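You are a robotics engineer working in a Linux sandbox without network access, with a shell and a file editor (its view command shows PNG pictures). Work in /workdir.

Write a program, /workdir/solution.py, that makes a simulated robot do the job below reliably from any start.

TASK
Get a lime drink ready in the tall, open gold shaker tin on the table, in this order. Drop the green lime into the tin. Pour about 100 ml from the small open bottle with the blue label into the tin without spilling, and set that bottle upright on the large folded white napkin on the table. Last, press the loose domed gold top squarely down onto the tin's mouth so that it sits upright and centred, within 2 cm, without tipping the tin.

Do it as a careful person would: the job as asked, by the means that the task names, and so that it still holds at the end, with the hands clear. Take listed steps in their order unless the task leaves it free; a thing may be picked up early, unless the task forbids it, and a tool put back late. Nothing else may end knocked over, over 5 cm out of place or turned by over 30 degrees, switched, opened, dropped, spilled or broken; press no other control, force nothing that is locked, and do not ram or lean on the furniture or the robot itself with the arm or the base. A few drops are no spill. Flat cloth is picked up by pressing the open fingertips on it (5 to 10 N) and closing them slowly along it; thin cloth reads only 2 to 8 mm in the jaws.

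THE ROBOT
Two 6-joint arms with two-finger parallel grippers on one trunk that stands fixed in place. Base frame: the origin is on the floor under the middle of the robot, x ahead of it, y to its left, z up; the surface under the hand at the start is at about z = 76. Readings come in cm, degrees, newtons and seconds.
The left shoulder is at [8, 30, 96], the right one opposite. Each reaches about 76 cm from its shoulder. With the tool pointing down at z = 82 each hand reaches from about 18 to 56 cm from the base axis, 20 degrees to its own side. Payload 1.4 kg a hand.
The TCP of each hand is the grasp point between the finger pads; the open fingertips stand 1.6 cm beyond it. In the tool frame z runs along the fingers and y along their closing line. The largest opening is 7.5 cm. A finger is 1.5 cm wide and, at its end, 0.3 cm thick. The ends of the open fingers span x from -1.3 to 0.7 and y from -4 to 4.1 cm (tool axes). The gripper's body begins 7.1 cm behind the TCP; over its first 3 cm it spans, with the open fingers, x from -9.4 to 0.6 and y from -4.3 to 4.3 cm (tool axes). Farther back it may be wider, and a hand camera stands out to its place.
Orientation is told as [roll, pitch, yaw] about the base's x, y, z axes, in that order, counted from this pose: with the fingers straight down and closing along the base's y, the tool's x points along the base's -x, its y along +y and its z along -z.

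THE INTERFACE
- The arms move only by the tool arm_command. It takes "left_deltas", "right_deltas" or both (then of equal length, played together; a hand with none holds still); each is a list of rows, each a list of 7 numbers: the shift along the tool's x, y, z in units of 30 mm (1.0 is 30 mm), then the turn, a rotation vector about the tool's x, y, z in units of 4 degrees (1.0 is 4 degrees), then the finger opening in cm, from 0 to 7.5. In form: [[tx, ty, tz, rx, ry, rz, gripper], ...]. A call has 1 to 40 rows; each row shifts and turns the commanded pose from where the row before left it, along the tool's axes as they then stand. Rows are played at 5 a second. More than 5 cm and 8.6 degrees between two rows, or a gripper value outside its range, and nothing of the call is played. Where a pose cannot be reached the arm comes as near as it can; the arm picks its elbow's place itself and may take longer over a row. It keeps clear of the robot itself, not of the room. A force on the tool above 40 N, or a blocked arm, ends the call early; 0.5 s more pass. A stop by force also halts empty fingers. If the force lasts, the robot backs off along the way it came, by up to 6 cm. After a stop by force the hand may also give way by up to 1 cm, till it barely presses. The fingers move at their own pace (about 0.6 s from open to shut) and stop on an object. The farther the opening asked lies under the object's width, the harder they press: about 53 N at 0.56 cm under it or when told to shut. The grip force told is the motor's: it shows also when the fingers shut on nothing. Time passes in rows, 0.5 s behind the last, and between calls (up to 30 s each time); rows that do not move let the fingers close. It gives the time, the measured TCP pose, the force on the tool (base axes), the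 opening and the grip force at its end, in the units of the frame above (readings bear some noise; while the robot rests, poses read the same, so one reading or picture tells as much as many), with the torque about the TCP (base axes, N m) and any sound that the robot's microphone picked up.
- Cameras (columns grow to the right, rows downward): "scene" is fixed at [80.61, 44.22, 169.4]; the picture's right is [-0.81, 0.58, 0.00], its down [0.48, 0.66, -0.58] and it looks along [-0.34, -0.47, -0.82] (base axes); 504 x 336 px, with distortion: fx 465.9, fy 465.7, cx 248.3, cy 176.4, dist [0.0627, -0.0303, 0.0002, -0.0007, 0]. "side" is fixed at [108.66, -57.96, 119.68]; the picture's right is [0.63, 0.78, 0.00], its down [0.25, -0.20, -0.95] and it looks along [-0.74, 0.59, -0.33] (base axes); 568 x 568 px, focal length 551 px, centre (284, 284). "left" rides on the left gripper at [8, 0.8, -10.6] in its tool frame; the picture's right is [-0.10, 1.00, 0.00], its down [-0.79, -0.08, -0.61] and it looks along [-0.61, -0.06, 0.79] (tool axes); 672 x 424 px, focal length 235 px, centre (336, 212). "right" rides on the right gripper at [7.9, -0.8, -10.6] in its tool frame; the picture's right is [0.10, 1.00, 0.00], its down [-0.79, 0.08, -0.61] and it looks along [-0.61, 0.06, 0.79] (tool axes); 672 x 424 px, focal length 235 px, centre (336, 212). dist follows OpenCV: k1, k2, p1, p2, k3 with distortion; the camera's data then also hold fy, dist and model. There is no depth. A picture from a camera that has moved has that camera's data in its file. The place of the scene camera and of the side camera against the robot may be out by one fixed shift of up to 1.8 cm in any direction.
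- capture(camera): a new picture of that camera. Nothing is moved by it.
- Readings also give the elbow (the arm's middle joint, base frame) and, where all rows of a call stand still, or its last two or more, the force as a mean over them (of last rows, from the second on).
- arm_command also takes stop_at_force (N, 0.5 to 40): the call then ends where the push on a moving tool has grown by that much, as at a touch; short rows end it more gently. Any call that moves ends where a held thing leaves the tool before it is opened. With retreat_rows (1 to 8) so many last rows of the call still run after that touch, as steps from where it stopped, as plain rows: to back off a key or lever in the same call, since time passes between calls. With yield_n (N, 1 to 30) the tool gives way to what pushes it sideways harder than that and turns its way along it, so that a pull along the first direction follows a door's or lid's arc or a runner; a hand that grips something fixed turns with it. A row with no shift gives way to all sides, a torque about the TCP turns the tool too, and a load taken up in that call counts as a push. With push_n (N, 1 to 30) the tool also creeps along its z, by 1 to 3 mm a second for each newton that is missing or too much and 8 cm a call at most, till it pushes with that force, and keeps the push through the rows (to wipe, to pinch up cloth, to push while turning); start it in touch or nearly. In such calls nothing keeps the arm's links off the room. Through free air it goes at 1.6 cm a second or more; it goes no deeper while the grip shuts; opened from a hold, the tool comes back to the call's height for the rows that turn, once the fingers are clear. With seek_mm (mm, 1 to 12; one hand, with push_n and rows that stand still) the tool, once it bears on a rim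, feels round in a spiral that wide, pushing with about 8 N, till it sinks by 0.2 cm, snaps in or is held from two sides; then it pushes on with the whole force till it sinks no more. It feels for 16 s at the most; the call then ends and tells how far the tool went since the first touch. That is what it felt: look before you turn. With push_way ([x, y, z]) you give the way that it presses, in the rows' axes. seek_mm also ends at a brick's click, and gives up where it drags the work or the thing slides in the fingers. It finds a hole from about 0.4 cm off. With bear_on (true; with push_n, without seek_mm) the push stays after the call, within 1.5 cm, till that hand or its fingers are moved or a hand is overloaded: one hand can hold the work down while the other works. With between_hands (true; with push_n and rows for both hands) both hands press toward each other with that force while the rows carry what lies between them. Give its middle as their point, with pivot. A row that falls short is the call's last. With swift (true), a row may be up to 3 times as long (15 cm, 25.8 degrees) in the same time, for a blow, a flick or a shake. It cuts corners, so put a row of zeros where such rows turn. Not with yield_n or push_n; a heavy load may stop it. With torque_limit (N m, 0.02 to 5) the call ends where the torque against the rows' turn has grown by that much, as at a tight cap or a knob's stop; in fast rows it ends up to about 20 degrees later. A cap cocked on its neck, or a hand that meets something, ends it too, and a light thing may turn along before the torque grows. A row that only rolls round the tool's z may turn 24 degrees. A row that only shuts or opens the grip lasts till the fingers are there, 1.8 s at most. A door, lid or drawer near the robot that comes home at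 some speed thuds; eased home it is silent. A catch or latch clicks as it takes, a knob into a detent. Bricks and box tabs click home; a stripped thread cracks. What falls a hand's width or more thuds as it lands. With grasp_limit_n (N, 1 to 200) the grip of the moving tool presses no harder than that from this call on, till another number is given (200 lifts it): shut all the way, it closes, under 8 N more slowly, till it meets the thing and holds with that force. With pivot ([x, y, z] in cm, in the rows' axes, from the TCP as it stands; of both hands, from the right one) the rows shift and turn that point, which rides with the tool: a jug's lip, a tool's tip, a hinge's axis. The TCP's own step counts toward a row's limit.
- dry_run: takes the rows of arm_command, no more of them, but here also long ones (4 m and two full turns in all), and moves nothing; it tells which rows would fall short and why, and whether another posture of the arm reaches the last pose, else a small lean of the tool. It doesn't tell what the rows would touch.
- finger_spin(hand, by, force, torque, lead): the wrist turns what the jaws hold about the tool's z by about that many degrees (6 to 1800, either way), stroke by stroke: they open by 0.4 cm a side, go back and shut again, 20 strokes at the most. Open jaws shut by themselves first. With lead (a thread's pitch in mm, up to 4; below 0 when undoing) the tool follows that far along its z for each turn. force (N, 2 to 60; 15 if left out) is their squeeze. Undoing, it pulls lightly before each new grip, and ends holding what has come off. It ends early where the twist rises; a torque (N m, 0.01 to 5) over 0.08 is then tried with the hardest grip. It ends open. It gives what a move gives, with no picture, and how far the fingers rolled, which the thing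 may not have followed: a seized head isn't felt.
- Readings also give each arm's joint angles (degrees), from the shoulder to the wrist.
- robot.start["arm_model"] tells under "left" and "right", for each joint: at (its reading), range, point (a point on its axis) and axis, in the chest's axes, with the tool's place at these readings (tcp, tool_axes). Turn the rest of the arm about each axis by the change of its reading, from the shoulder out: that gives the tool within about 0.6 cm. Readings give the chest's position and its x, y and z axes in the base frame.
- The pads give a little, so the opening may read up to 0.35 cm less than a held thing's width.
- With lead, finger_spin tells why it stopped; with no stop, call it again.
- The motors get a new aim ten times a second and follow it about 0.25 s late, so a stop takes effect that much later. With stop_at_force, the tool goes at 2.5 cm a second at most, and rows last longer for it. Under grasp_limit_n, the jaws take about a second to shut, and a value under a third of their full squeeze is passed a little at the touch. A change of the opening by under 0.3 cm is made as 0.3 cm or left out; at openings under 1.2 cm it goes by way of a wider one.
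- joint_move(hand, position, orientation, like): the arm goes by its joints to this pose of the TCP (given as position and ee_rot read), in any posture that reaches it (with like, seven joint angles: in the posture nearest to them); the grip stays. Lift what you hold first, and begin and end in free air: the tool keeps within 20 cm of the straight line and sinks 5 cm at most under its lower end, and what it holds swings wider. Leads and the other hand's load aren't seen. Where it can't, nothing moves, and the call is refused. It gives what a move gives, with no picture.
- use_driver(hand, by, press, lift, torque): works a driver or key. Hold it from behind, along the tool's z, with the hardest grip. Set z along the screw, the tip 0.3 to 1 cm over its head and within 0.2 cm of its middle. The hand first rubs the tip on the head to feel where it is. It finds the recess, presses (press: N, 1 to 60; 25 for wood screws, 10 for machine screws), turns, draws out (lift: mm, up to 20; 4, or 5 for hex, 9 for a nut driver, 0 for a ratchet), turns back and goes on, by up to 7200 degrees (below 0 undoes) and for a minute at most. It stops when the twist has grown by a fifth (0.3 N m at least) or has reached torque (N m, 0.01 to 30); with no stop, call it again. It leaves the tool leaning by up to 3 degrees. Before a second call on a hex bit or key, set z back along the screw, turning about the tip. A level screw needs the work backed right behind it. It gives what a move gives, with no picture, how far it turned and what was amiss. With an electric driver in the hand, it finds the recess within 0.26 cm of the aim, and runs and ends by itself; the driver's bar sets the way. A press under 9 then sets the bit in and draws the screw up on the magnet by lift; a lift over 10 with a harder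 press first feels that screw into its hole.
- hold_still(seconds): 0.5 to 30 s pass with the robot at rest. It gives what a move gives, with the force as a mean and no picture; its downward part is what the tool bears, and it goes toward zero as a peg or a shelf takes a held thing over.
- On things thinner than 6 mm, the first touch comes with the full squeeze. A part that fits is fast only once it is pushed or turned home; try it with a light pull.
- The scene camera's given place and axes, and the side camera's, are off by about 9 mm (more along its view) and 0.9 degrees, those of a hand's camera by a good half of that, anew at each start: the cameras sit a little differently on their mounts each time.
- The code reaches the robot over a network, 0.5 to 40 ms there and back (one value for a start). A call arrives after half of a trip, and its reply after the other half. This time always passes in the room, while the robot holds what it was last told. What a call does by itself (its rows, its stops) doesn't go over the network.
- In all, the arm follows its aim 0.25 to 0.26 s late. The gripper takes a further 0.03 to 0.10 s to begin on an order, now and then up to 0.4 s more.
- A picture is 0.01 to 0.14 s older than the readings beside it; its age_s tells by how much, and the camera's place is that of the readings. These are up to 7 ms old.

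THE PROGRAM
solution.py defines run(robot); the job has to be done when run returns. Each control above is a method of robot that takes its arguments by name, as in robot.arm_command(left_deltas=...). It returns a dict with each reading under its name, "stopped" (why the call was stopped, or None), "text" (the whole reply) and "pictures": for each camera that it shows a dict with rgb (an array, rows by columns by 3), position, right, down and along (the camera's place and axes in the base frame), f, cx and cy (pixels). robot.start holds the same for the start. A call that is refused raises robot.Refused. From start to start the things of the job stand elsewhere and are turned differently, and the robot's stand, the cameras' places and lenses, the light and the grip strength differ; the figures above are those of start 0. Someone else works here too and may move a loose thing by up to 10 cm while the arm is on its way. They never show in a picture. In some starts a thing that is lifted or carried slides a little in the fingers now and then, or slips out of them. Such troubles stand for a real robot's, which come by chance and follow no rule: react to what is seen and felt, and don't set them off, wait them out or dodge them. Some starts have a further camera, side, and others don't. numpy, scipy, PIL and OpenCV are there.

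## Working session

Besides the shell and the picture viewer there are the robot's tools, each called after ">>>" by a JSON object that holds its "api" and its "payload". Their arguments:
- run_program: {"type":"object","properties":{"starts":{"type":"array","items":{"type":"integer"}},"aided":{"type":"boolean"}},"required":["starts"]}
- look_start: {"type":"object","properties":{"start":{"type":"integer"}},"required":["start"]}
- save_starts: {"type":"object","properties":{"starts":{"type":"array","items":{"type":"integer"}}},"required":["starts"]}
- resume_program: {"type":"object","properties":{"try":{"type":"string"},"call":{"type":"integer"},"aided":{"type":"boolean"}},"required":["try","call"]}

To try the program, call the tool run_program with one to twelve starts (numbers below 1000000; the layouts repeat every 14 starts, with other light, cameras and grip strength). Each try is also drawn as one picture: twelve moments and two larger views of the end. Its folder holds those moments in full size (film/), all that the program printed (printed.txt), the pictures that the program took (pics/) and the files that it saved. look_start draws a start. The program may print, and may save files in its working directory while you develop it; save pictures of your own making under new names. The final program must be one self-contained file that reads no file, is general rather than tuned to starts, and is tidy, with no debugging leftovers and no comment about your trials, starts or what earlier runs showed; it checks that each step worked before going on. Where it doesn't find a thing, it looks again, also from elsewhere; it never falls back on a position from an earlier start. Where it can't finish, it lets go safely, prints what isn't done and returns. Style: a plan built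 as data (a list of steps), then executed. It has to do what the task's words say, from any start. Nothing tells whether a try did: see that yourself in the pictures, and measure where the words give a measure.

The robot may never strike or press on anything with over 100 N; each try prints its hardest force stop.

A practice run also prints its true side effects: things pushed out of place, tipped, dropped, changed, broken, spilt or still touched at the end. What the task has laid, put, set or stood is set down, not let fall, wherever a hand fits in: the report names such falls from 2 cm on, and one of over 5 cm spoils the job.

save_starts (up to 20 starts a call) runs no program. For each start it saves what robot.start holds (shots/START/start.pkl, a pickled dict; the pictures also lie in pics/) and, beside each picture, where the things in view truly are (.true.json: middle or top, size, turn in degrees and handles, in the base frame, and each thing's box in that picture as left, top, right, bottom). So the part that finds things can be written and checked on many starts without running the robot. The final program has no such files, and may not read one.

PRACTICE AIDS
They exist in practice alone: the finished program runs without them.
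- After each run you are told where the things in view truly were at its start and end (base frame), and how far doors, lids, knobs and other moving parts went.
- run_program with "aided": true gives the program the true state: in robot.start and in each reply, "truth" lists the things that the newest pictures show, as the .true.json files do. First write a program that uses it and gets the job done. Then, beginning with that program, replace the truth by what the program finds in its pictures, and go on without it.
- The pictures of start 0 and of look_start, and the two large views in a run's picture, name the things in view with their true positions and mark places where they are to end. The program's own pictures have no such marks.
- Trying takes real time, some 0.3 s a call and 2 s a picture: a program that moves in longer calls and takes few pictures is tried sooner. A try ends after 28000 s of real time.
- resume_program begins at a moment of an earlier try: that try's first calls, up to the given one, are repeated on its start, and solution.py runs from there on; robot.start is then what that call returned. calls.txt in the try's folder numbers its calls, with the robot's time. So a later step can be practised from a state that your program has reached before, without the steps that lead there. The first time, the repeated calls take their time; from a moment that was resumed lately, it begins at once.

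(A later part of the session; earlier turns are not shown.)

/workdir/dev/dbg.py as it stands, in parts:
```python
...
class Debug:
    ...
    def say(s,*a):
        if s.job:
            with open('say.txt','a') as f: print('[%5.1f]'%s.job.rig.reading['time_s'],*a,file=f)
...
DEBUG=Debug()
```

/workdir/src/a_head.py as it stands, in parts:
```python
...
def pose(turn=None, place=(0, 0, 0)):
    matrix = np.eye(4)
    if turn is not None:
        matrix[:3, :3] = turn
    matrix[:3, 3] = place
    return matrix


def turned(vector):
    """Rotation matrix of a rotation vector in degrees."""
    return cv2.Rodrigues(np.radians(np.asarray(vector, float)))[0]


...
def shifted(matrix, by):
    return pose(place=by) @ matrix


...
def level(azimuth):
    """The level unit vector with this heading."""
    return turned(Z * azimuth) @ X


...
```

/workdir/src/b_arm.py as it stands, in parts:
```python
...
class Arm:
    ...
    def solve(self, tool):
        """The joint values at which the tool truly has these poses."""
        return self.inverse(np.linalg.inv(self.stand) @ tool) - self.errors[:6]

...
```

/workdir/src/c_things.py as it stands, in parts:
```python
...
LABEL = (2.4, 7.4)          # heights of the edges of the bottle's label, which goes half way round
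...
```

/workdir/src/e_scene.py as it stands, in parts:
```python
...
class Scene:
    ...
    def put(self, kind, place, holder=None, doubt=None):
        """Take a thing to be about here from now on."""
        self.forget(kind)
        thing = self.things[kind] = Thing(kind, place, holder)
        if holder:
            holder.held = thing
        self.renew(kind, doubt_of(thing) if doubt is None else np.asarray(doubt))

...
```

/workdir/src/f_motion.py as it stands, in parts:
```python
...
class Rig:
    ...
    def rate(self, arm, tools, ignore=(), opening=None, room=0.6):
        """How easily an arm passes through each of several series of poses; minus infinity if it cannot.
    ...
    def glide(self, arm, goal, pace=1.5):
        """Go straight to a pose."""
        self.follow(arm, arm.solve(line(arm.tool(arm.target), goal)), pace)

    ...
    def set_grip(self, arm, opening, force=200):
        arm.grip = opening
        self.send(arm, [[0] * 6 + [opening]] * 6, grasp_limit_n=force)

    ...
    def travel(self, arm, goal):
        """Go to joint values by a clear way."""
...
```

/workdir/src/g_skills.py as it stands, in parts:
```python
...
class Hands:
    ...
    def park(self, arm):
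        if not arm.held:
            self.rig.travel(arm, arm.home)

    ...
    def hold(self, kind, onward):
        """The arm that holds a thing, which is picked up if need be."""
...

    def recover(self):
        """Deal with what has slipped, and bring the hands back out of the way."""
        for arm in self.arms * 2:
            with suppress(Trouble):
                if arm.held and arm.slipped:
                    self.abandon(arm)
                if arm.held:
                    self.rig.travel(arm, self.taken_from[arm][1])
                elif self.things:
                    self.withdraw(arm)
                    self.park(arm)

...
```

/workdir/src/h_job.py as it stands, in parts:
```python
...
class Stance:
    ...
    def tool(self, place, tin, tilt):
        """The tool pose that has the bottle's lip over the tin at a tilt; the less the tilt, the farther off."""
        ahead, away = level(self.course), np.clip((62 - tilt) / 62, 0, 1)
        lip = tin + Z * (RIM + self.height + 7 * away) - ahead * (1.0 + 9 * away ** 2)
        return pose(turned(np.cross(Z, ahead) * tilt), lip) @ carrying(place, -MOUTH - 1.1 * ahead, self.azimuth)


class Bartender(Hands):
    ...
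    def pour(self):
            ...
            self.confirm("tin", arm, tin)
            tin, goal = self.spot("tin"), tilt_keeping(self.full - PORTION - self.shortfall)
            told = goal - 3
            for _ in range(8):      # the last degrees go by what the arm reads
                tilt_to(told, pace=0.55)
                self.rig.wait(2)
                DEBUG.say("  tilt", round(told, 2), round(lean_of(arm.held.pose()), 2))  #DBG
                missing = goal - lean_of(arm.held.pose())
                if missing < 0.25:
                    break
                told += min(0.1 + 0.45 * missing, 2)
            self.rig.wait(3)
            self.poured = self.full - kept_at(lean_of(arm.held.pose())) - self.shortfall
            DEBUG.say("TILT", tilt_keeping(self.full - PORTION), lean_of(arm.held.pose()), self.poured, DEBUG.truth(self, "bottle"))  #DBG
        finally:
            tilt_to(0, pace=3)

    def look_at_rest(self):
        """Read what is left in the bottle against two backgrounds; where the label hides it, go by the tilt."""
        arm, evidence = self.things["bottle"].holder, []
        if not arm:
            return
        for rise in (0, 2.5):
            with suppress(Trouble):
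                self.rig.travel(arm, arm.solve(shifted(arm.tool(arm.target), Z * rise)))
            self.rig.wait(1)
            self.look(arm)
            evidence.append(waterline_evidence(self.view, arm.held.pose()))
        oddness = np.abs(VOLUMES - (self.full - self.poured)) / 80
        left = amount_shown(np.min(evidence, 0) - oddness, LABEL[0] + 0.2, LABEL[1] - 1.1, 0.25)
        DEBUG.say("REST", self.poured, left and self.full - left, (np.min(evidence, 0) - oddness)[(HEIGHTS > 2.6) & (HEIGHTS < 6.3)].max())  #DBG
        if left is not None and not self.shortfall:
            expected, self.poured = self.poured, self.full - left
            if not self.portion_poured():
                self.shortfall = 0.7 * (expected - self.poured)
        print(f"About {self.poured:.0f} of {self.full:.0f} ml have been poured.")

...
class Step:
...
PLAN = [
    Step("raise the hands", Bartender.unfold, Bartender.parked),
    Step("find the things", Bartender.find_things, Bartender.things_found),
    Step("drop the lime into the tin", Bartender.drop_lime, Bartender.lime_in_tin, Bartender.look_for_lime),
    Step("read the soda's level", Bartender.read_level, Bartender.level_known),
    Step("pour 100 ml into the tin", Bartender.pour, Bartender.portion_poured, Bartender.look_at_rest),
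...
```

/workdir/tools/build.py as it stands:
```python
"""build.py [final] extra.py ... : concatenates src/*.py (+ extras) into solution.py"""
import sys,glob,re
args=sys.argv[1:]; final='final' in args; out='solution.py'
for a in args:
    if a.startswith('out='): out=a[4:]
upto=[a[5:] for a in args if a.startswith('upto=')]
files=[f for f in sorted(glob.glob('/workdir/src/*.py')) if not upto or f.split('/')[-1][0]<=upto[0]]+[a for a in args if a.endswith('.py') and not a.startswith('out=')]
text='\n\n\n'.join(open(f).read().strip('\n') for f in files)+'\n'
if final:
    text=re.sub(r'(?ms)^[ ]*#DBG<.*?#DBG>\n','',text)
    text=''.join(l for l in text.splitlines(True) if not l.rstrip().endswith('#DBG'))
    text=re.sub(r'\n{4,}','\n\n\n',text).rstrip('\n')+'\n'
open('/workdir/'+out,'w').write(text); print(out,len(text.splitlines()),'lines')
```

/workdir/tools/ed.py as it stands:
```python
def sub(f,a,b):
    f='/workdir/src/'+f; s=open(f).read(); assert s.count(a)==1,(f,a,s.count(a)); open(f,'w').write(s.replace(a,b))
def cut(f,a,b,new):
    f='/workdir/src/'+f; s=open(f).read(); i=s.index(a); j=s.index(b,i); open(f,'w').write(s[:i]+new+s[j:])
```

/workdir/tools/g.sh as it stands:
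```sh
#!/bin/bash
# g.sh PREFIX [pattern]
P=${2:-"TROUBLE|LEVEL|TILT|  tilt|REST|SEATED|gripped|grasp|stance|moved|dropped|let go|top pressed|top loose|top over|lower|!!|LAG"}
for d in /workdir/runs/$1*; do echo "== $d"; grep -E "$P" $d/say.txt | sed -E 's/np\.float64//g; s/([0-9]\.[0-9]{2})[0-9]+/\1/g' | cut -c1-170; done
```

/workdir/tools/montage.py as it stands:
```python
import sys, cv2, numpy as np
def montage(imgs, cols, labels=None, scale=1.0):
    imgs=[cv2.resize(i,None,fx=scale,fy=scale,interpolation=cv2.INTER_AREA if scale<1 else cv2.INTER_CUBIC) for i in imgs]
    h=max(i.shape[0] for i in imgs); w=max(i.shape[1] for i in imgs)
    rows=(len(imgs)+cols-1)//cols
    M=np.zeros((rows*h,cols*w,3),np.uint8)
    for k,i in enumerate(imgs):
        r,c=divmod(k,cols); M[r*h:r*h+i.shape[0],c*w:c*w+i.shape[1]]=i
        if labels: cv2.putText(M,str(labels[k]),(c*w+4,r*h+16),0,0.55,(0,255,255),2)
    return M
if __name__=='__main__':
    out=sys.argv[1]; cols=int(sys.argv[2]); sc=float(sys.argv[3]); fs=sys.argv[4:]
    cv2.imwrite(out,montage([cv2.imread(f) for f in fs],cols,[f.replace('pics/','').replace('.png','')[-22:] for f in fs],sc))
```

```bash
cd /workdir && python3 - <<'E'
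import sys; sys.path.insert(0,'tools')
from ed import *
sub('g_skills.py','''    def recover(self):
''','''    def stand_by(self, arm):
        """Hold a thing over where it came from, or every other time higher and straight ahead, to free the view."""
        joints = self.taken_from[arm][1]
        if self.rig.setbacks % 2:
            joints = arm.solve(shifted(arm.tool(np.r_[0, joints[1:]]), Z * 6))
        self.rig.travel(arm, joints)

    def recover(self):
''')
sub('g_skills.py','''                    self.rig.travel(arm, self.taken_from[arm][1])
''','''                    self.stand_by(arm)
''')
E
python3 tools/build.py dev/dbg.py && OMP_NUM_THREADS=1 python3 dev/sim.py 1 "[1]" "[13]" v
```

```text
solution.py 1848 lines
(13, 27, 1) True 4.6 261 91 grasp lime right 58 60 [-0.36 -0.58  0.73] | TROUBLE drop the lime into the tin the tin cannot be found | TROUBLE drop the lime into the tin the tin cannot be found | grasp bottle right -4 20 [-0.99  0.06  0.12] | stance Stance(azimuth=np.float64(25.026374400436808), course=np.float64(115.02637440043681), height=6) 15.02637440043681 | grasp top right 47 25 [-0.67 -0.72  0.21]
1 tried 0 failed
```

>>> {"api": "run_program", "payload": {"starts": [32,36,35,37,6,23,34,8], "aided": true}}

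```text
start 32: the program ran to its end; ended at 356 s after 218 calls; force stops 0; side effects: none; picture: runs/028_start32/film.png
truly, at the start (base frame, cm): lime middle [47.3, 15.7, 78.3], turned -131.0 degrees; cocktail shaker middle [48.0, -4.9, 83.1], turned -146.0 degrees; soda water bottle middle [44.0, -20.9, 84.1], turned 54.0 degrees; folded napkin middle [77.0, -18.6, 76.3], turned -161.0 degrees; shaker top middle [60.0, 10.7, 80.6], turned -174.0 degrees; dip dish middle [72.0, -41.0, 78.0], turned -90.0 degrees; record brush middle [74.0, 25.0, 77.1], turned -98.0 degrees; coaster middle [74.0, 39.0, 76.3], turned -80.0 degrees; middle table drawer middle [61.3, -5.0, 63.9], slid to 0.0 (shut 0.0, open 33.0); coaster middle [74.0, 51.0, 76.3], turned -90.0 degrees; tumbler middle [73.0, -56.0, 80.6], turned -90.0 degrees
truly, at the end (base frame, cm): lime middle [47.9, -5.0, 79.5], turned 123.0 degrees; cocktail shaker middle [48.0, -4.9, 83.1], turned -146.0 degrees; soda water bottle middle [73.7, -19.0, 84.7], turned 53.0 degrees; folded napkin middle [77.0, -18.6, 76.3], turned -161.0 degrees; shaker top middle [48.1, -5.0, 93.8], turned 165.0 degrees
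truly, parts that move: middle table drawer slides from 0 (shut) to 330 (open) mm: 0 at the start, 0 to 0 on the way, 0 at the end; left table drawer slides from 0 (shut) to 330 (open) mm: 0 at the start, 0 to 0 on the way, 0 at the end
About 109 of 164 ml have been poured.
The drink is ready.

start 36: the program ran to its end; ended at 356 s after 220 calls; force stops 0; side effects: none; picture: runs/028_start36/film.png
truly, at the start (base frame, cm): lime middle [42.8, 4.9, 78.3], turned 28.0 degrees; cocktail shaker middle [52.0, 5.0, 83.1], turned -90.0 degrees; soda water bottle middle [42.1, -16.6, 84.1], turned 48.0 degrees; folded napkin middle [70.5, -3.1, 76.3], turned -164.0 degrees; shaker top middle [53.4, 26.3, 80.6], turned -127.0 degrees; dip dish middle [67.0, -31.0, 78.0], turned -90.0 degrees; record brush middle [69.0, 35.0, 77.1], turned -98.0 degrees; tumbler middle [68.0, -46.0, 80.6], turned -90.0 degrees; coaster middle [69.0, 49.0, 76.3], turned -80.0 degrees; wine glass middle [81.0, -41.0, 86.2], turned -90.0 degrees; coaster middle [69.0, 61.0, 76.3], turned -90.0 degrees
truly, at the end (base frame, cm): lime middle [52.0, 4.9, 79.0], turned -1.0 degrees; cocktail shaker middle [52.0, 5.0, 83.1], turned -90.0 degrees; soda water bottle middle [69.5, -3.6, 84.7], turned 42.0 degrees; folded napkin middle [70.5, -3.1, 76.3], turned -164.0 degrees; shaker top middle [52.0, 5.0, 93.8], turned -152.0 degrees
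truly, parts that move: middle table drawer slides from 0 (shut) to 330 (open) mm: 0 at the start, 0 to 0 on the way, 0 at the end
About 103 of 177 ml have been poured.
The drink is ready.

start 35: the program ran to its end; ended at 340 s after 209 calls; force stops 0; side effects: none; picture: runs/028_start35/film.png
truly, at the start (base frame, cm): lime middle [50.9, 13.1, 78.3], turned -98.0 degrees; cocktail shaker middle [44.9, 0.5, 83.1], turned -84.0 degrees; soda water bottle middle [51.2, -24.8, 84.1], turned 70.0 degrees; folded napkin middle [70.4, -10.9, 76.3], turned 62.0 degrees; shaker top middle [65.3, 8.6, 80.6], turned -88.0 degrees; dip dish middle [67.0, -36.0, 78.0], turned -90.0 degrees; record brush middle [69.0, 30.0, 77.1], turned -98.0 degrees; coaster middle [69.0, 44.0, 76.3], turned -80.0 degrees; tumbler middle [68.0, -51.0, 80.6], turned -90.0 degrees; coaster middle [69.0, 56.0, 76.3], turned -90.0 degrees; wine glass middle [81.0, -46.0, 86.2], turned -90.0 degrees; foil capsule middle [81.9, -17.9, 97.9], turned 90.0 degrees
truly, at the end (base frame, cm): lime middle [40.5, 6.4, 79.6], turned -83.0 degrees; cocktail shaker middle [40.5, 6.4, 83.1], turned -93.0 degrees; soda water bottle middle [69.7, -11.2, 84.7], turned 79.0 degrees; folded napkin middle [70.4, -10.9, 76.3], turned 62.0 degrees; shaker top middle [40.6, 6.3, 93.8], turned -101.0 degrees
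truly, parts that move: middle table drawer slides from 0 (shut) to 330 (open) mm: 0 at the start, 0 to 0 on the way, 0 at the end
About 96 of 147 ml have been poured.
The drink is ready.

start 37: the program ran to its end; ended at 356 s after 211 calls; force stops 0; side effects: none; picture: runs/028_start37/film.png
truly, at the start (base frame, cm): lime middle [48.7, 18.7, 78.3], turned -115.0 degrees; cocktail shaker middle [54.8, -2.7, 83.1], turned 158.0 degrees; soda water bottle middle [44.9, -18.0, 84.1], turned -142.0 degrees; folded napkin middle [74.2, -13.9, 76.3], turned 125.0 degrees; shaker top middle [62.0, 14.1, 80.6], turned 2.0 degrees; dip dish middle [72.0, -36.0, 78.0], turned -90.0 degrees; record brush middle [74.0, 30.0, 77.1], turned -98.0 degrees; coaster middle [74.0, 44.0, 76.3], turned -80.0 degrees; tumbler middle [73.0, -51.0, 80.6], turned -90.0 degrees; coaster middle [74.0, 56.0, 76.3], turned -90.0 degrees
truly, at the end (base frame, cm): lime middle [54.8, -2.9, 78.9], turned -38.0 degrees; cocktail shaker middle [54.8, -2.8, 83.1], turned 157.0 degrees; soda water bottle middle [73.1, -14.1, 84.7], turned -146.0 degrees; folded napkin middle [74.2, -13.9, 76.3], turned 125.0 degrees; shaker top middle [54.8, -2.8, 93.8], turned -15.0 degrees
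truly, parts that move: middle table drawer slides from 0 (shut) to 330 (open) mm: 0 at the start, 0 to 0 on the way, 0 at the end; left table drawer slides from 0 (shut) to 330 (open) mm: 0 at the start, 0 to 0 on the way, 0 at the end
About 102 of 198 ml have been poured.
The drink is ready.

start 6: the program ran to its end; ended at 372 s after 212 calls; force stops 0; side effects: none; picture: runs/028_start6/film.png
truly, at the start (base frame, cm): lime middle [43.6, 9.6, 78.3], turned 62.0 degrees; cocktail shaker middle [45.1, -11.6, 83.1], turned 1.0 degrees; soda water bottle middle [55.7, -10.6, 84.1], turned -56.0 degrees; folded napkin middle [76.6, -17.2, 76.3], turned 11.0 degrees; shaker top middle [56.3, 19.4, 80.6], turned 120.0 degrees; dip dish middle [72.0, -41.0, 78.0], turned -90.0 degrees; record brush middle [74.0, 25.0, 77.1], turned -98.0 degrees; coaster middle [74.0, 39.0, 76.3], turned -80.0 degrees; coaster middle [74.0, 51.0, 76.3], turned -90.0 degrees; tumbler middle [73.0, -56.0, 80.6], turned -90.0 degrees
truly, at the end (base frame, cm): lime middle [45.0, -11.7, 79.1], turned -39.0 degrees; cocktail shaker middle [45.1, -11.6, 83.1], turned 1.0 degrees; soda water bottle middle [75.0, -17.5, 84.7], turned -131.0 degrees; folded napkin middle [76.6, -17.2, 76.3], turned 11.0 degrees; shaker top middle [45.2, -11.6, 93.8], turned 93.0 degrees
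truly, parts that move: middle table drawer slides from 0 (shut) to 330 (open) mm: 0 at the start, 0 to 0 on the way, 0 at the end; left table drawer slides from 0 (shut) to 330 (open) mm: 0 at the start, 0 to 0 on the way, 0 at the end
About 104 of 193 ml have been poured.
Could not yet press the top onto the tin: the top is no longer where it was.
The drink is ready.

start 23: the program ran to its end; ended at 376 s after 225 calls; force stops 0; side effects: none; picture: runs/028_start23/film.png
truly, at the start (base frame, cm): lime middle [48.7, 18.7, 78.3], turned -115.0 degrees; cocktail shaker middle [54.8, -2.7, 83.1], turned 158.0 degrees; soda water bottle middle [44.9, -18.0, 84.1], turned -142.0 degrees; folded napkin middle [74.2, -13.9, 76.3], turned 125.0 degrees; shaker top middle [62.0, 14.1, 80.6], turned 2.0 degrees; dip dish middle [72.0, -36.0, 78.0], turned -90.0 degrees; record brush middle [74.0, 30.0, 77.1], turned -98.0 degrees; coaster middle [74.0, 44.0, 76.3], turned -80.0 degrees; tumbler middle [73.0, -51.0, 80.6], turned -90.0 degrees
truly, at the end (base frame, cm): lime middle [54.8, -2.8, 79.6], turned -44.0 degrees; cocktail shaker middle [54.7, -2.8, 83.1], turned 157.0 degrees; soda water bottle middle [73.0, -14.0, 84.7], turned -146.0 degrees; folded napkin middle [74.2, -13.9, 76.3], turned 125.0 degrees; shaker top middle [54.6, -2.8, 93.8], turned -19.0 degrees
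truly, parts that move: middle table drawer slides from 0 (shut) to 330 (open) mm: 0 at the start, 0 to 0 on the way, 0 at the end; left table drawer slides from 0 (shut) to 330 (open) mm: 0 at the start, 0 to 0 on the way, 0 at the end
About 104 of 198 ml have been poured.
The drink is ready.

start 34: the program ran to its end; ended at 371 s after 217 calls; force stops 0; side effects: none; picture: runs/028_start34/film.png
truly, at the start (base frame, cm): lime middle [43.6, 9.6, 78.3], turned 62.0 degrees; cocktail shaker middle [45.1, -11.6, 83.1], turned 1.0 degrees; soda water bottle middle [55.7, -10.6, 84.1], turned -56.0 degrees; folded napkin middle [76.6, -17.2, 76.3], turned 11.0 degrees; shaker top middle [56.3, 19.4, 80.6], turned 120.0 degrees; dip dish middle [72.0, -41.0, 78.0], turned -90.0 degrees; record brush middle [74.0, 25.0, 77.1], turned -98.0 degrees; coaster middle [74.0, 39.0, 76.3], turned -80.0 degrees; tumbler middle [73.0, -56.0, 80.6], turned -90.0 degrees
truly, at the end (base frame, cm): lime middle [45.2, -11.6, 80.0], turned -60.0 degrees; cocktail shaker middle [45.1, -11.6, 83.1], turned 1.0 degrees; soda water bottle middle [74.8, -17.9, 84.7], turned -136.0 degrees; folded napkin middle [76.6, -17.2, 76.3], turned 11.0 degrees; shaker top middle [45.2, -11.7, 93.8], turned 41.0 degrees
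truly, parts that move: middle table drawer slides from 0 (shut) to 330 (open) mm: 0 at the start, 0 to 0 on the way, 0 at the end; left table drawer slides from 0 (shut) to 330 (open) mm: 0 at the start, 0 to 0 on the way, 0 at the end
About 120 of 157 ml have been poured.
The drink is ready.

start 8: the program ran to its end; ended at 342 s after 213 calls; force stops 0; side effects: none; picture: runs/028_start8/film.png
truly, at the start (base frame, cm): lime middle [42.8, 4.9, 78.3], turned 28.0 degrees; cocktail shaker middle [52.0, 5.0, 83.1], turned -90.0 degrees; soda water bottle middle [42.1, -16.6, 84.1], turned 48.0 degrees; folded napkin middle [70.5, -3.1, 76.3], turned -164.0 degrees; shaker top middle [53.4, 26.3, 80.6], turned -127.0 degrees; dip dish middle [67.0, -31.0, 78.0], turned -90.0 degrees; record brush middle [69.0, 35.0, 77.1], turned -98.0 degrees; tumbler middle [68.0, -46.0, 80.6], turned -90.0 degrees; coaster middle [69.0, 49.0, 76.3], turned -80.0 degrees; wine glass middle [81.0, -41.0, 86.2], turned -90.0 degrees; coaster middle [69.0, 61.0, 76.3], turned -90.0 degrees
truly, at the end (base frame, cm): lime middle [52.0, 5.1, 79.5], turned 3.0 degrees; cocktail shaker middle [52.0, 5.0, 83.1], turned -90.0 degrees; soda water bottle middle [69.6, -3.6, 84.7], turned 60.0 degrees; folded napkin middle [70.5, -3.1, 76.3], turned -164.0 degrees; shaker top middle [52.0, 4.9, 93.8], turned -150.0 degrees
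truly, parts that move: middle table drawer slides from 0 (shut) to 330 (open) mm: 0 at the start, 0 to 0 on the way, 0 at the end
About 108 of 204 ml have been poured.
The drink is ready.
```

```bash
cd /workdir && tools/g.sh 028 "LEVEL|TILT|  tilt|REST|stance|TROUBLE"; cat runs/028_start34/say.txt | sed -n '/LEVEL/,/REST/p' | cut -c1-220
```

```text
== /workdir/runs/028_start23
[111.0] LEVEL 197.57 0.63 [((200.0), (0.7)), ((198.0), (0.84)), ((198.0), (0.6))]
[170.5] stance Stance(azimuth=(19.16), course=(-70.83), height=7) 29.16
[196.8]   tilt 84.28 84.26
[200.9]   tilt 85.73 86.05
[204.5]   tilt 86.38 86.96
[208.2]   tilt 86.63 86.93
[211.8]   tilt 86.88 87.59
[215.3] TILT 87.27 87.58 103.07 ([51.6, 6.1, 98.4], 87, [94.5, 102.3])
[226.9] REST 103.07 103.60 0.31
== /workdir/runs/028_start32
[107.8] LEVEL 164.44 1.00 [((165.0), (0.89)), ((164.0), (1.06)), ((163.0), (1.08))]
[164.4] stance Stance(azimuth=(40.66), course=(130.66), height=7) 30.66
[189.2]   tilt 87.7 87.83
[193.3]   tilt 89.09 89.61
[196.9]   tilt 89.68 90.08
[200.5]   tilt 90.06 90.46
[204.0] TILT 90.69 90.49 98.10 ([53.9, -12.1, 99.0], 91, [95.0, 103.0])
[215.7] REST 98.10 109.29 0.65
== /workdir/runs/028_start34
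[123.5] LEVEL 157.29 0.86 [((156.0), (0.84)), ((161.0), (1.07)), ((156.0), (1.05))]
[168.8] stance Stance(azimuth=(85.07), course=(175.07), height=6) 25.07
[190.5]   tilt 88.47 89.49
[194.4]   tilt 89.47 90.75
[198.1]   tilt 89.89 91.22
[201.8]   tilt 90.11 92.23
[205.4] TILT 91.47 92.22 106.77 ([54.1, -12.4, 98.0], 93, [93.7, 102.3])
[217.2] REST 106.77 119.50 0.27
== /workdir/runs/028_start35
[103.0] LEVEL 147.08 0.98 [((146.0), (0.79)), ((147.0), (1.08)), ((148.0), (1.1))]
[142.3] stance Stance(azimuth=(66.57), course=(156.57), height=6) 46.57
[170.8]   tilt 89.62 89.6
[174.8]   tilt 91.08 91.7
[178.4]   tilt 91.6 92.45
[181.9] TILT 92.62 92.45 98.54 ([48.7, 3.3, 97.8], 92, [93.9, 101.7])
[193.6] REST 98.54 96.01 0.85
== /workdir/runs/028_start36
[106.2] LEVEL 176.70 1.07 [((178.0), (0.99)), ((176.0), (1.11)), ((177.0), (1.14))]
[152.1] stance Stance(azimuth=(47.36), course=(137.36), height=6) 37.36
[177.9]   tilt 86.41 86.55
[182.0]   tilt 87.79 87.99
[185.8]   tilt 88.53 88.62
[189.5]   tilt 88.98 89.56
[193.0] TILT 89.40 89.55 101.45 ([58.7, -1.1, 97.9], 90, [94.2, 101.6])
[204.6] REST 101.45 103.16 0.61
== /workdir/runs/028_start37
[107.9] LEVEL 198.32 0.64 [((198.0), (0.76)), ((199.0), (0.92)), ((197.0), (0.58))]
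[151.6] stance Stance(azimuth=(19.16), course=(-70.83), height=7) 29.16
[178.1]   tilt 84.2 83.97
[182.1]   tilt 85.75 85.93
[186.0]   tilt 86.42 86.53
[189.6]   tilt 86.83 86.84
[193.3]   tilt 87.09 87.41
[196.8] TILT 87.19 87.40 102.06 ([51.8, 6.0, 98.4], 87, [94.4, 102.3])
[208.4] REST 102.06 None 0.11
== /workdir/runs/028_start6
[118.6] LEVEL 192.75 0.76 [((193.0), (0.85)), ((193.0), (0.94)), ((191.0), (0.98))]
[164.9] stance Stance(azimuth=(-35.07), course=(-125.07), height=6) 24.92
[196.6]   tilt 84.76 84.57
[200.7]   tilt 86.3 86.49
[204.6]   tilt 86.97 88.14
[208.1] TILT 87.76 88.14 103.77 ([50.3, -4.2, 97.5], 88, [93.3, 101.6])
[219.8] REST 103.77 None -0.27
[262.1] TROUBLE press the top onto the tin the top is no longer where it was
== /workdir/runs/028_start8
[101.4] LEVEL 203.85 0.77 [((204.0), (0.78)), ((204.0), (0.8)), ((204.0), (0.75))]
[147.5] stance Stance(azimuth=(47.32), course=(137.32), height=7) 37.32
[170.9]   tilt 83.64 83.56
[175.0]   tilt 85.13 85.01
[178.8]   tilt 85.96 85.73
[182.4]   tilt 86.47 86.23
[186.0]   tilt 86.76 86.89
[189.5] TILT 86.64 86.89 102.48 ([58.9, -1.1, 98.5], 87, [94.2, 102.7])
[201.1] REST 102.48 107.83 0.62
[123.5] LEVEL 157.29718797075054 0.8670054809303182 [(np.float64(156.0), np.float64(0.84)), (np.float64(161.0), np.float64(1.07)), (np.float64(156.0), np.float64(1.05))]
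[126.5] look 30 r tin[-0.  -0.1 -0. ] top[0.  0.1 0.1] bot[ 0.2 -0.1  0. ] | nap 0.63/0.68 nap 0.62/0.67 nap 0.62/0.67 nap 0.36/0.36 nap 0.16/0.31
[126.5] grasp bottle right 86 20 [-0.07 -0.99  0.12]
[134.3] look 31 r tin[ 0.  -0.1 -0. ] nap[ 0.2 -0.1 -0.1] bot[ 0.1 -0.1  0. ] | bot 0.73/0.73 bot 0.72/0.72
[134.3] look 32 l tin[ 0.  -0.1 -0. ] top[0.1 0.1 0.1] nap[ 0.2 -0.1 -0.1] | 
[137.1] look 33 r tin[-0.  -0.1 -0. ] nap[ 0.2 -0.1 -0.1] bot[ 0.  -0.1  0. ] | 
[137.1] look 34 l tin[-0.  -0.1 -0. ] top[0.1 0.1 0.1] nap[ 0.2 -0.1 -0.1] | 
[140.1] look 35 r tin[-0.  -0.1 -0. ] nap[ 0.3 -0.2 -0.1] bot[ 0.  -0.1  0. ] | nap 0.29/0.67
[140.1] look 36 l tin[-0.  -0.1 -0. ] top[0.1 0.1 0.1] nap[ 0.3 -0.2 -0.1] | 
[142.8] look 37 r tin[-0.  -0.1 -0. ] bot[-0.  -0.1  0. ] | nap 0.24/0.83 nap 0.23/0.82 nap 0.14/0.30 nap 0.12/0.16 nap 0.30/0.48
[142.8] look 38 l tin[-0.  -0.1 -0. ] top[0.1 0.1 0.1] nap[ 0.2 -0.2 -0.1] | 
[150.1] look 39 r tin[-0.  -0.1 -0. ] bot[ 0.  -0.1  0. ] | nap 0.26/0.62 nap 0.23/0.61 nap 0.11/0.20 nap 0.32/0.55 nap 0.11/0.26
[150.1] look 40 l tin[-0.  -0.1 -0. ] top[0.1 0.1 0.1] nap[ 0.2 -0.2 -0.1] | 
[153.1] gripped bottle 5.29 off centre [-0.07 -0.15  0.1 ] square 0.45
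[161.7] look 41 r tin[-0.  -0.1 -0. ] | 
[165.3] look 42 l tin[-0.  -0.1 -0. ] nap[ 0.3 -0.2 -0.1] | 
[168.8] stance Stance(azimuth=np.float64(85.07507367613283), course=np.float64(175.07507367613283), height=6) 25.07507367613284
[170.3] look 43 r tin[-0.  -0.1 -0. ] | 
[170.3] look 44 l tin[-0.  -0.1 -0. ] top[0.1 0.1 0.1] nap[ 0.2 -0.2 -0.1] | 
[175.9] look 45 r tin[ 0.1 -0.1 -0. ] top[0.1 0.1 0.1] | 
[175.9] look 46 l tin[ 0.1 -0.1 -0. ] top[0.1 0.1 0.1] nap[ 0.3 -0.1 -0.1] | 
[190.5]   tilt 88.47 89.49
[194.4]   tilt 89.47 90.75
[198.1]   tilt 89.89 91.22
[201.8]   tilt 90.11 92.23
[205.4] TILT 91.47294705971686 92.22770728633988 106.77245870063066 ([54.1, -12.4, 98.0], 93, [93.7, 102.3])
[214.2] look 47 r top[0.1 0.1 0.1] | tin 0.33/0.75 tin 0.34/0.79 tin 0.39/0.87 tin 0.36/0.72 tin 0.18/0.44
[217.2] look 48 r tin[ 0.1 -0.1 -0. ] top[0.1 0.1 0.1] | 
[217.2] REST 106.77245870063066 119.50500644531047 0.2746959067655196
```

```bash
cd /workdir && for d in runs/02[2-8]_*; do if [ -f $d/say.txt ]; then echo -n "$d "; grep -E "TILT|REST" $d/say.txt | sed -E 's/np\.float64//g; s/([0-9]\.[0-9]{2})[0-9]+/\1/g; s/\[[ 0-9.]+\] //' | tr '\n' ' ' | cut -c1-150; echo; fi; done | grep TILT
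```

```text
runs/022_start10 TILT 89.40 89.56 101.55 ([44.3, 5.8, 99.8], 89, [96.0, 103.5]) REST 101.55 96.01 0.70 
runs/022_start11 TILT 90.69 91.09 103.67 ([52.2, -5.5, 98.8], 91, [95.4, 102.2]) REST 103.67 None 0.03 
runs/022_start12 TILT 88.21 88.32 101.11 ([61.3, 8.3, 97.4], 88, [93.3, 101.6]) REST 101.11 96.41 0.55 
runs/022_start13 TILT 89.93 90.44 104.80 ([59.9, -9.4, 98.1], 91, [94.8, 101.4]) REST 104.80 106.22 0.70 
runs/022_start7 TILT 87.27 87.34 100.67 ([42.2, 9.4, 97.3], 87, [93.4, 101.3]) REST 100.67 102.58 0.70 
runs/022_start9 TILT 88.21 88.52 103.13 ([51.6, 6.2, 98.6], 88, [94.8, 102.4]) REST 103.13 None 0.14 
runs/024_start0 TILT 90.80 90.68 98.84 ([59.4, 13.2, 100.0], 90, [96.2, 103.7]) REST 98.84 97.03 0.80 
runs/024_start1 TILT 90.04 90.03 99.90 ([52.5, -3.8, 99.5], 89, [95.6, 103.4]) REST 99.90 None -0.30 
runs/024_start12 TILT 88.21 88.45 102.45 ([61.3, 8.4, 97.5], 88, [93.4, 101.6]) REST 102.45 100.50 0.60 
runs/024_start2 TILT 90.15 90.05 99.01 ([52.0, -7.4, 98.0], 90, [94.2, 101.9]) REST 99.01 None -0.00 
runs/024_start5 TILT 90.15 90.39 102.23 ([55.9, 12.6, 97.8], 90, [94.4, 101.3]) REST 102.23 104.18 0.64 
runs/024_start6 TILT 87.76 88.67 108.93 ([50.5, -4.2, 97.5], 88, [93.5, 101.6]) REST 108.93 None -0.17 
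runs/025_start14 TILT 89.51 89.27 97.72 ([55.2, -11.8, 97.5], 89, [93.6, 101.4]) REST 97.72 None -0.33 
runs/025_start15 TILT 86.57 87.22 106.40 ([57.0, -11.4, 98.4], 87, [94.2, 102.6]) REST 106.40 None -0.11 
runs/025_start17 TILT 92.15 92.14 99.94 ([63.1, -6.7, 97.7], 92, [93.6, 101.7]) REST 99.94 100.09 0.88 
runs/025_start18 TILT 92.74 92.49 97.91 ([61.4, -11.9, 98.4], 93, [94.2, 102.5]) REST 97.91 99.07 0.80 
runs/025_start20 TILT 91.36 91.23 98.86 ([61.7, -19.1, 98.0], 91, [94.1, 101.9]) REST 98.86 None 0.19 
runs/025_start21 TILT 92.38 92.14 97.90 ([55.4, -5.9, 97.9], 92, [94.1, 101.8]) REST 97.90 93.96 0.76 
runs/026_start15 TILT 86.45 87.01 105.55 ([52.5, -3.8, 98.6], 87, [94.3, 102.9]) REST 105.55 None -0.10 
runs/026_start17 TILT 92.04 91.85 98.36 ([47.7, 8.5, 98.8], 92, [94.8, 102.8]) REST 98.36 98.05 0.88 
runs/026_start18 TILT 92.50 92.75 102.14 ([53.7, -11.7, 99.2], 93, [95.0, 103.4]) REST 102.14 102.14 0.84 
runs/026_start21 TILT 92.50 92.33 98.48 ([51.6, -5.1, 98.9], 92, [95.0, 102.8]) REST 98.48 93.96 0.79 
runs/026_start23 TILT 87.12 87.03 99.14 ([51.6, 6.1, 98.4], 87, [94.4, 102.3]) REST 99.14 None -0.01 
runs/026_start24 TILT 89.93 90.44 104.79 ([50.8, -1.7, 99.2], 90, [95.5, 102.8]) REST 104.79 96.01 0.68 
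runs/026_start26 TILT 89.09 89.08 99.89 ([61.1, 8.4, 97.6], 89, [93.6, 101.6]) REST 99.89 98.00 0.75 
runs/026_start27 TILT 88.30 88.96 106.43 ([59.8, -9.5, 97.7], 88, [94.2, 101.2]) REST 106.43 102.64 0.70 
runs/027_start28 TILT 87.35 87.23 98.79 ([59.4, 13.2, 98.0], 87, [93.8, 102.1]) REST 98.79 98.75 0.83 
runs/027_start29 TILT 90.47 90.51 100.30 ([52.7, -3.9, 99.1], 90, [95.3, 102.9]) REST 100.30 None -0.00 
runs/027_start30 TILT 87.59 87.38 97.95 ([49.3, -13.1, 99.4], 87, [95.1, 103.6]) REST 97.95 None -0.32 
runs/027_start31 TILT 91.92 92.04 101.06 ([47.7, 8.6, 99.0], 92, [95.0, 103.0]) REST 101.06 102.14 0.86 
runs/027_start32 TILT 90.58 90.59 100.05 ([53.8, -11.7, 97.9], 91, [94.0, 101.8]) REST 100.05 102.14 0.82 
runs/027_start33 TILT 86.90 86.98 100.70 ([55.5, 12.6, 98.3], 87, [94.5, 102.1]) REST 100.70 106.21 0.68 
runs/027_start34 TILT 91.25 91.32 100.69 ([56.5, -4.7, 98.4], 90, [94.5, 102.2]) REST 100.69 None -0.33 
runs/027_start35 TILT 92.62 92.43 98.36 ([42.3, 9.2, 97.9], 92, [94.0, 101.9]) REST 98.36 94.99 0.81 
runs/027_start36 TILT 89.61 89.38 97.79 ([58.7, -1.1, 98.6], 89, [94.9, 102.4]) REST 97.79 93.96 0.71 
runs/027_start37 TILT 87.12 87.41 102.88 ([51.8, 6.1, 98.5], 87, [94.6, 102.5]) REST 102.88 None 0.09 
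runs/028_start23 TILT 87.27 87.58 103.07 ([51.6, 6.1, 98.4], 87, [94.5, 102.3]) REST 103.07 103.60 0.31 
runs/028_start32 TILT 90.69 90.49 98.10 ([53.9, -12.1, 99.0], 91, [95.0, 103.0]) REST 98.10 109.29 0.65 
runs/028_start34 TILT 91.47 92.22 106.77 ([54.1, -12.4, 98.0], 93, [93.7, 102.3]) REST 106.77 119.50 0.27 
runs/028_start35 TILT 92.62 92.45 98.54 ([48.7, 3.3, 97.8], 92, [93.9, 101.7]) REST 98.54 96.01 0.85 
runs/028_start36 TILT 89.40 89.55 101.45 ([58.7, -1.1, 97.9], 90, [94.2, 101.6]) REST 101.45 103.16 0.61 
runs/028_start37 TILT 87.19 87.40 102.06 ([51.8, 6.0, 98.4], 87, [94.4, 102.3]) REST 102.06 None 0.11 
runs/028_start6 TILT 87.76 88.14 103.77 ([50.3, -4.2, 97.5], 88, [93.3, 101.6]) REST 103.77 None -0.27 
runs/028_start8 TILT 86.64 86.89 102.48 ([58.9, -1.1, 98.5], 87, [94.2, 102.7]) REST 102.48 107.83 0.62 
```

```bash
cd /workdir && cat tools/v.py; sed -n '/REST/,$p' runs/028_start34/say.txt | cut -c1-200 | head -20; python3 tools/v.py runs/028_start34 47,48 2 1
```

```text
import sys,glob,cv2; sys.path.insert(0,'/workdir/tools')
from montage import montage
run=sorted(glob.glob(f'/workdir/runs/*_start{sys.argv[1]}'))[-1] if '_' not in sys.argv[1] else '/workdir/runs/'+sys.argv[1]
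ns=[int(x) for x in sys.argv[2].split(',')]; cols=int(sys.argv[3]) if len(sys.argv)>3 else 3; sc=float(sys.argv[4]) if len(sys.argv)>4 else 0.7
cv2.imwrite('/workdir/out/m1.png',montage([cv2.imread(f'{run}/v{n:03d}.jpg') for n in ns],cols,ns,sc))
[217.2] REST 106.77245870063066 119.50500644531047 0.2746959067655196
[223.9] look 49 r  | nap 0.25/0.58 nap 0.32/0.97
[223.9] look 50 l tin[ 0.1 -0.1 -0. ] top[0.1 0.1 0.1] nap[ 0.3 -0.1 -0.1] | 
[228.7] look 51 r nap[ 0.4 -0.1 -0.1] | 
[228.7] look 52 l tin[ 0.1 -0.1 -0. ] top[0.1 0.1 0.1] nap[ 0.4 -0.1 -0.1] | 
[231.1]    lower [-0.08 -0.05  0.05]
[232.2]    lower [ 0.01 -0.04  0.17]
[233.4]    lower [ 0.16 -0.    0.66]
[234.5]    lower [ 0.24 -0.02  1.13]
[235.5] let go bottle [ 74.83 -17.84  76.68] 0.9 ([74.7, -17.8, 84.8], 1, [76.6, 93.0])
[244.8] look 53 r nap[ 0.3 -0.1 -0.1] bot[ 0.3 -0.2 -0. ] | bot 0.74/0.74
[244.8] look 54 r nap[ 0.3 -0.1 -0.1] bot[ 0.3 -0.1 -0. ] | nap 0.63/0.74 nap 0.62/0.73 bot 0.75/0.75 bot 0.74/0.74
[252.8] look 55 l tin[ 0.  -0.1 -0. ] top[0.1 0.2 0.1] nap[ 0.3 -0.1 -0.1] | 
[252.8] grasp top left -12 25 [-0.96  0.2   0.21]
[258.4] look 56 l tin[ 0.  -0.1 -0. ] top[0.1 0.2 0.1] nap[ 0.3 -0.1 -0.1] | 
[258.4] look 57 r tin[ 0.  -0.1 -0. ] top[0.1 0.2 0.1] nap[ 0.3 -0.1 -0.1] | 
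[261.8] look 58 l top[0.1 0.3 0.1] nap[ 0.3 -0.1 -0.1] | nap 0.62/0.73
[261.8] look 59 r tin[ 0.  -0.1 -0. ] top[0.2 0.2 0.1] nap[ 0.3 -0.  -0.1] | 
[265.1] look 60 l top[0.1 0.3 0.1] nap[ 0.3 -0.  -0.1] | nap 0.62/0.72 bot 0.43/0.43
[265.1] look 61 r tin[ 0.  -0.1 -0. ] top[0.2 0.2 0.1] nap[ 0.2 -0.  -0.1] | [ WARN:0@0.014] global loadsave.cpp:275 findDecoder imread_('/workdir/runs/runs/028_start34/v047.jpg'): can't open/read file: check file path/integrity
[ WARN:0@0.014] global loadsave.cpp:275 findDecoder imread_('/workdir/runs/runs/028_start34/v048.jpg'): can't open/read file: check file path/integrity
Traceback (most recent call last):
  File "/workdir/tools/v.py", line 5, in <module>
    cv2.imwrite('/workdir/out/m1.png',montage([cv2.imread(f'{run}/v{n:03d}.jpg') for n in ns],cols,ns,sc))
                                      ~~~~~~~^^^^^^^^^^^^^^^^^^^^^^^^^^^^^^^^^^^^^^^^^^^^^^^^^^^^^^^^^^^^
  File "/workdir/tools/montage.py", line 3, in montage
    imgs=[cv2.resize(i,None,fx=scale,fy=scale,interpolation=cv2.INTER_AREA if scale<1 else cv2.INTER_CUBIC) for i in imgs]
          ~~~~~~~~~~^^^^^^^^^^^^^^^^^^^^^^^^^^^^^^^^^^^^^^^^^^^^^^^^^^^^^^^^^^^^^^^^^^^^^^^^^^^^^^^^^^^^^^^
cv2.error: OpenCV(4.12.0) /io/opencv/modules/imgproc/src/resize.cpp:4208: error: (-215:Assertion failed) !ssize.empty() in function 'resize'
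```

View /workdir/out/m1.png

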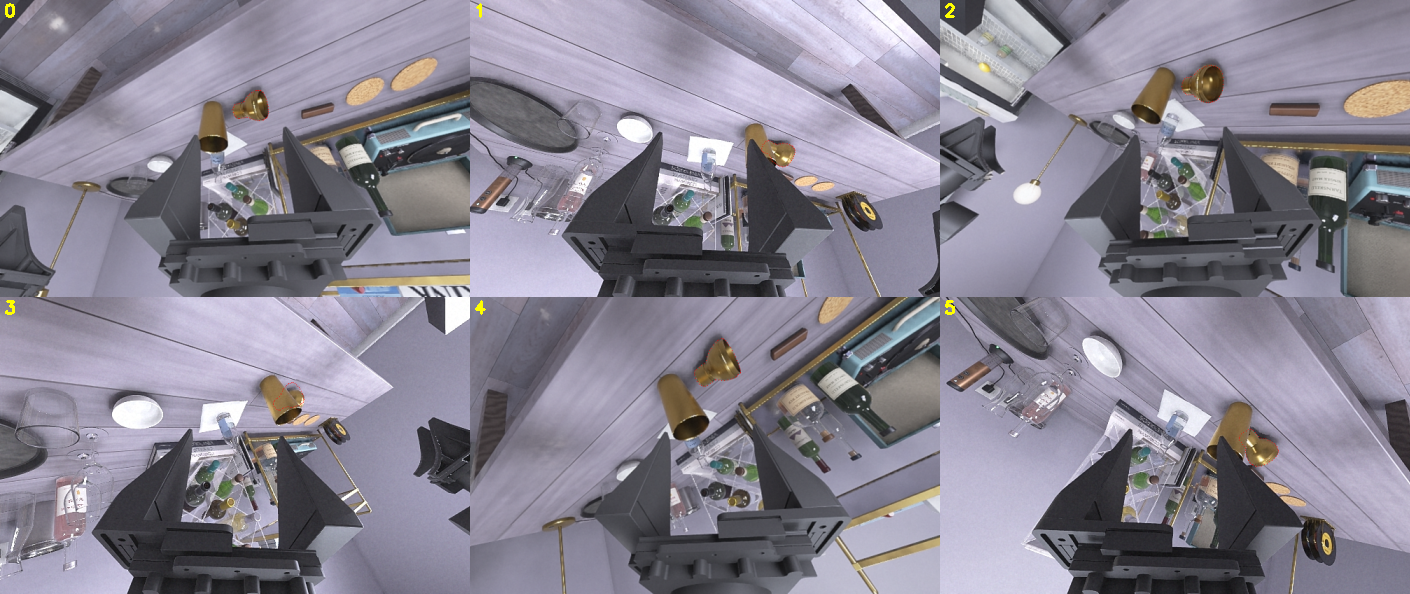

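```bash
cd /workdir && python3 tools/v.py 028_start34 47,48,53,54 2 1
```

```text
(no output)
```

View /workdir/out/m1.png

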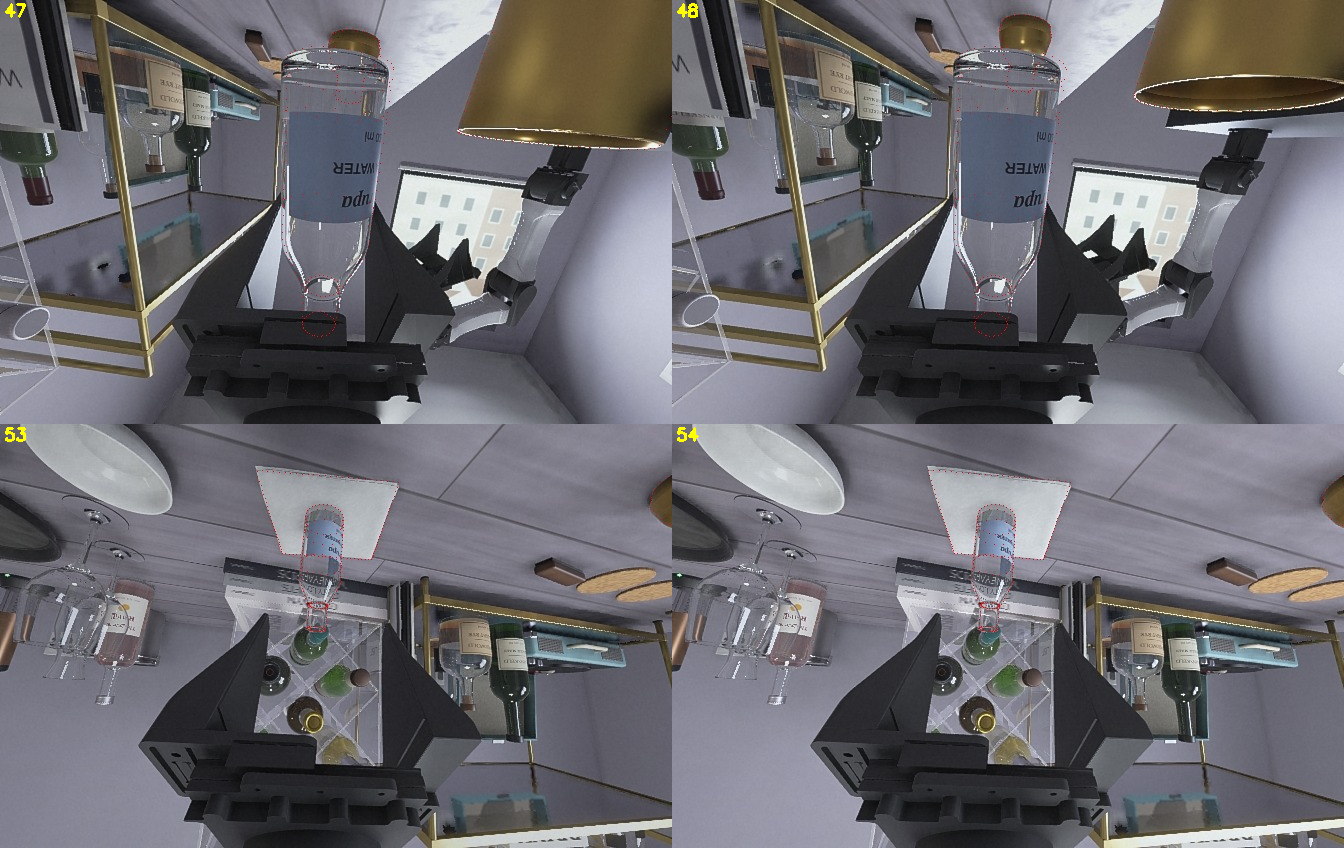

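```bash
cd /workdir && python3 - <<'E'
import sys; sys.path.insert(0,'tools')
from ed import *
sub('h_job.py','LABEL[0] + 0.2, LABEL[1] - 1.1, 0.25)','LABEL[0] + 0.3, LABEL[1] - 1.1, 0.4)')
sub('h_job.py','if missing < 0.25:','if missing < 0.35:')
E
cat dev/exp11.py; cat dev/resume.py; cat tools/build.py; ls dev
```

```text
# calibration: pour beside the tin so that the report tells the amount; stop after the pour
_tool = Stance.tool
def _beside(self, place, tin, tilt):
    return _tool(self, place, tin - level(self.course) * 9, tilt)
Stance.tool = _beside
PLAN[:] = [PLAN[0], PLAN[1], PLAN[3], PLAN[4]]
def revive(robot,run,n):
    """A Bartender in the state of look n of an earlier try."""
    L=pickle.load(open(f'/workdir/runs/{run}/log.pkl','rb')); now=robot.start
    class R:
        start=L['start']
        def __getattr__(s,k): return getattr(robot,k)
    job=Bartender(R()); DEBUG.begin(job)
    for d in L['data']:
        if d[0]=='move':
            a=job.rig.arms[d[1]]; a.target=d[2][-1]; a.command=a.chain(d[4])[0]; a.load=d[5]; a.trim=d[4]-a.target+a.sag(a.target)
        elif d[1]['n']==n: e=d[1]; break
    for h,a in job.rig.arms.items(): a.set_errors(e['errors'][h]); a.joints=e['joints'][h]; a.opening=e['opening'][h]
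    for k,(pl,hd) in e['things'].items(): job.scene.put(k,pl,hd and job.rig.arms[hd])
    job.scene.spread=e['spread']; job.wanted=list(e['things'])
    for d in L['data']:
        if d[0]=='look' and job.rig.arms[d[1]['hand']].tint is None:
            g=Rig(R()); a=g.arms[d[1]['hand']]; a.joints=d[1]['joints'][a.hand]; View(d[1]['pic'],a,[]); job.rig.arms[a.hand].tint=a.tint
    job.rig.wait(0.5)
    return job
"""build.py [final] extra.py ... : concatenates src/*.py (+ extras) into solution.py"""
import sys,glob,re
args=sys.argv[1:]; final='final' in args; out='solution.py'
for a in args:
    if a.startswith('out='): out=a[4:]
upto=[a[5:] for a in args if a.startswith('upto=')]
files=[f for f in sorted(glob.glob('/workdir/src/*.py')) if not upto or f.split('/')[-1][0]<=upto[0]]+[a for a in args if a.endswith('.py') and not a.startswith('out=')]
text='\n\n\n'.join(open(f).read().strip('\n') for f in files)+'\n'
if final:
    text=re.sub(r'(?ms)^[ ]*#DBG<.*?#DBG>\n','',text)
    text=''.join(l for l in text.splitlines(True) if not l.rstrip().endswith('#DBG'))
    text=re.sub(r'\n{4,}','\n\n\n',text).rstrip('\n')+'\n'
open('/workdir/'+out,'w').write(text); print(out,len(text.splitlines()),'lines')
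crops.py
dbg.py
exp1.py
exp10.py
exp11.py
exp2.py
exp3.py
exp4.py
exp5.py
exp6.py
exp7.py
exp8.py
exp9.py
lib0.py
off.py
plot.py
replay.py
resume.py
sim.py
t1.py
t10.py
t11.py
t12.py
t13.py
t14.py
t15.py
t16.py
t17.py
t18.py
t19.py
t2.py
t20.py
t21.py
t22.py
t23.py
t24.py
t25.py
t26.py
t27.py
t28.py
t29.py
t3.py
t30.py
t31.py
t32.py
t33.py
t34.py
t35.py
t36.py
t37.py
t4.py
t5.py
t6.py
t7.py
t8.py
t9.py
vis0.py
```

```bash
cd /workdir && cat > dev/exp12.py <<'E'
# topple the top on purpose, then run the last step
def _topple(self):
    rng=np.random.default_rng(int(self.rig.robot.start['pictures']['left']['rgb'].sum()))
    arm=self.hold('top',lambda arm,place:0)
    spot=self.taken_from[arm][0]; T=arm.tool(arm.target); top=T@arm.held.place
    for _ in range(300):
        course=rng.uniform(-180,180); R=turned(np.cross(Z,level(course))*65)
        place=pose(R@top[:3,:3],spot+Z*4.4-level(course)*1+np.r_[rng.uniform(-4,4,2),0]); tool=place@np.linalg.inv(arm.held.place)
        if np.isfinite(self.rig.rate(arm,[[shifted(tool,Z*h) for h in (0,4,8)]],('load',),6.0,0.1)[0]): break
    DEBUG.say('top over: course',course)
    self.rig.travel(arm,arm.solve(shifted(tool,Z*8))); self.rig.glide(arm,tool)
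    arm.load=np.zeros(3); self.scene.put('top',pose(place=spot)); self.things['top'].lost=True
    self.rig.set_grip(arm,6.0); self.rig.glide(arm,shifted(tool,Z*8)); self.rig.set_grip(arm,7.5); self.park(arm); self.toppled=True
    self.wanted=[k for k in self.wanted]
PLAN[:] = [PLAN[0], PLAN[1], Step('topple',_topple,lambda s:hasattr(s,'toppled')), PLAN[6], PLAN[7]]
E
python3 tools/build.py dev/dbg.py dev/exp12.py
```

```text
solution.py 1865 lines
```

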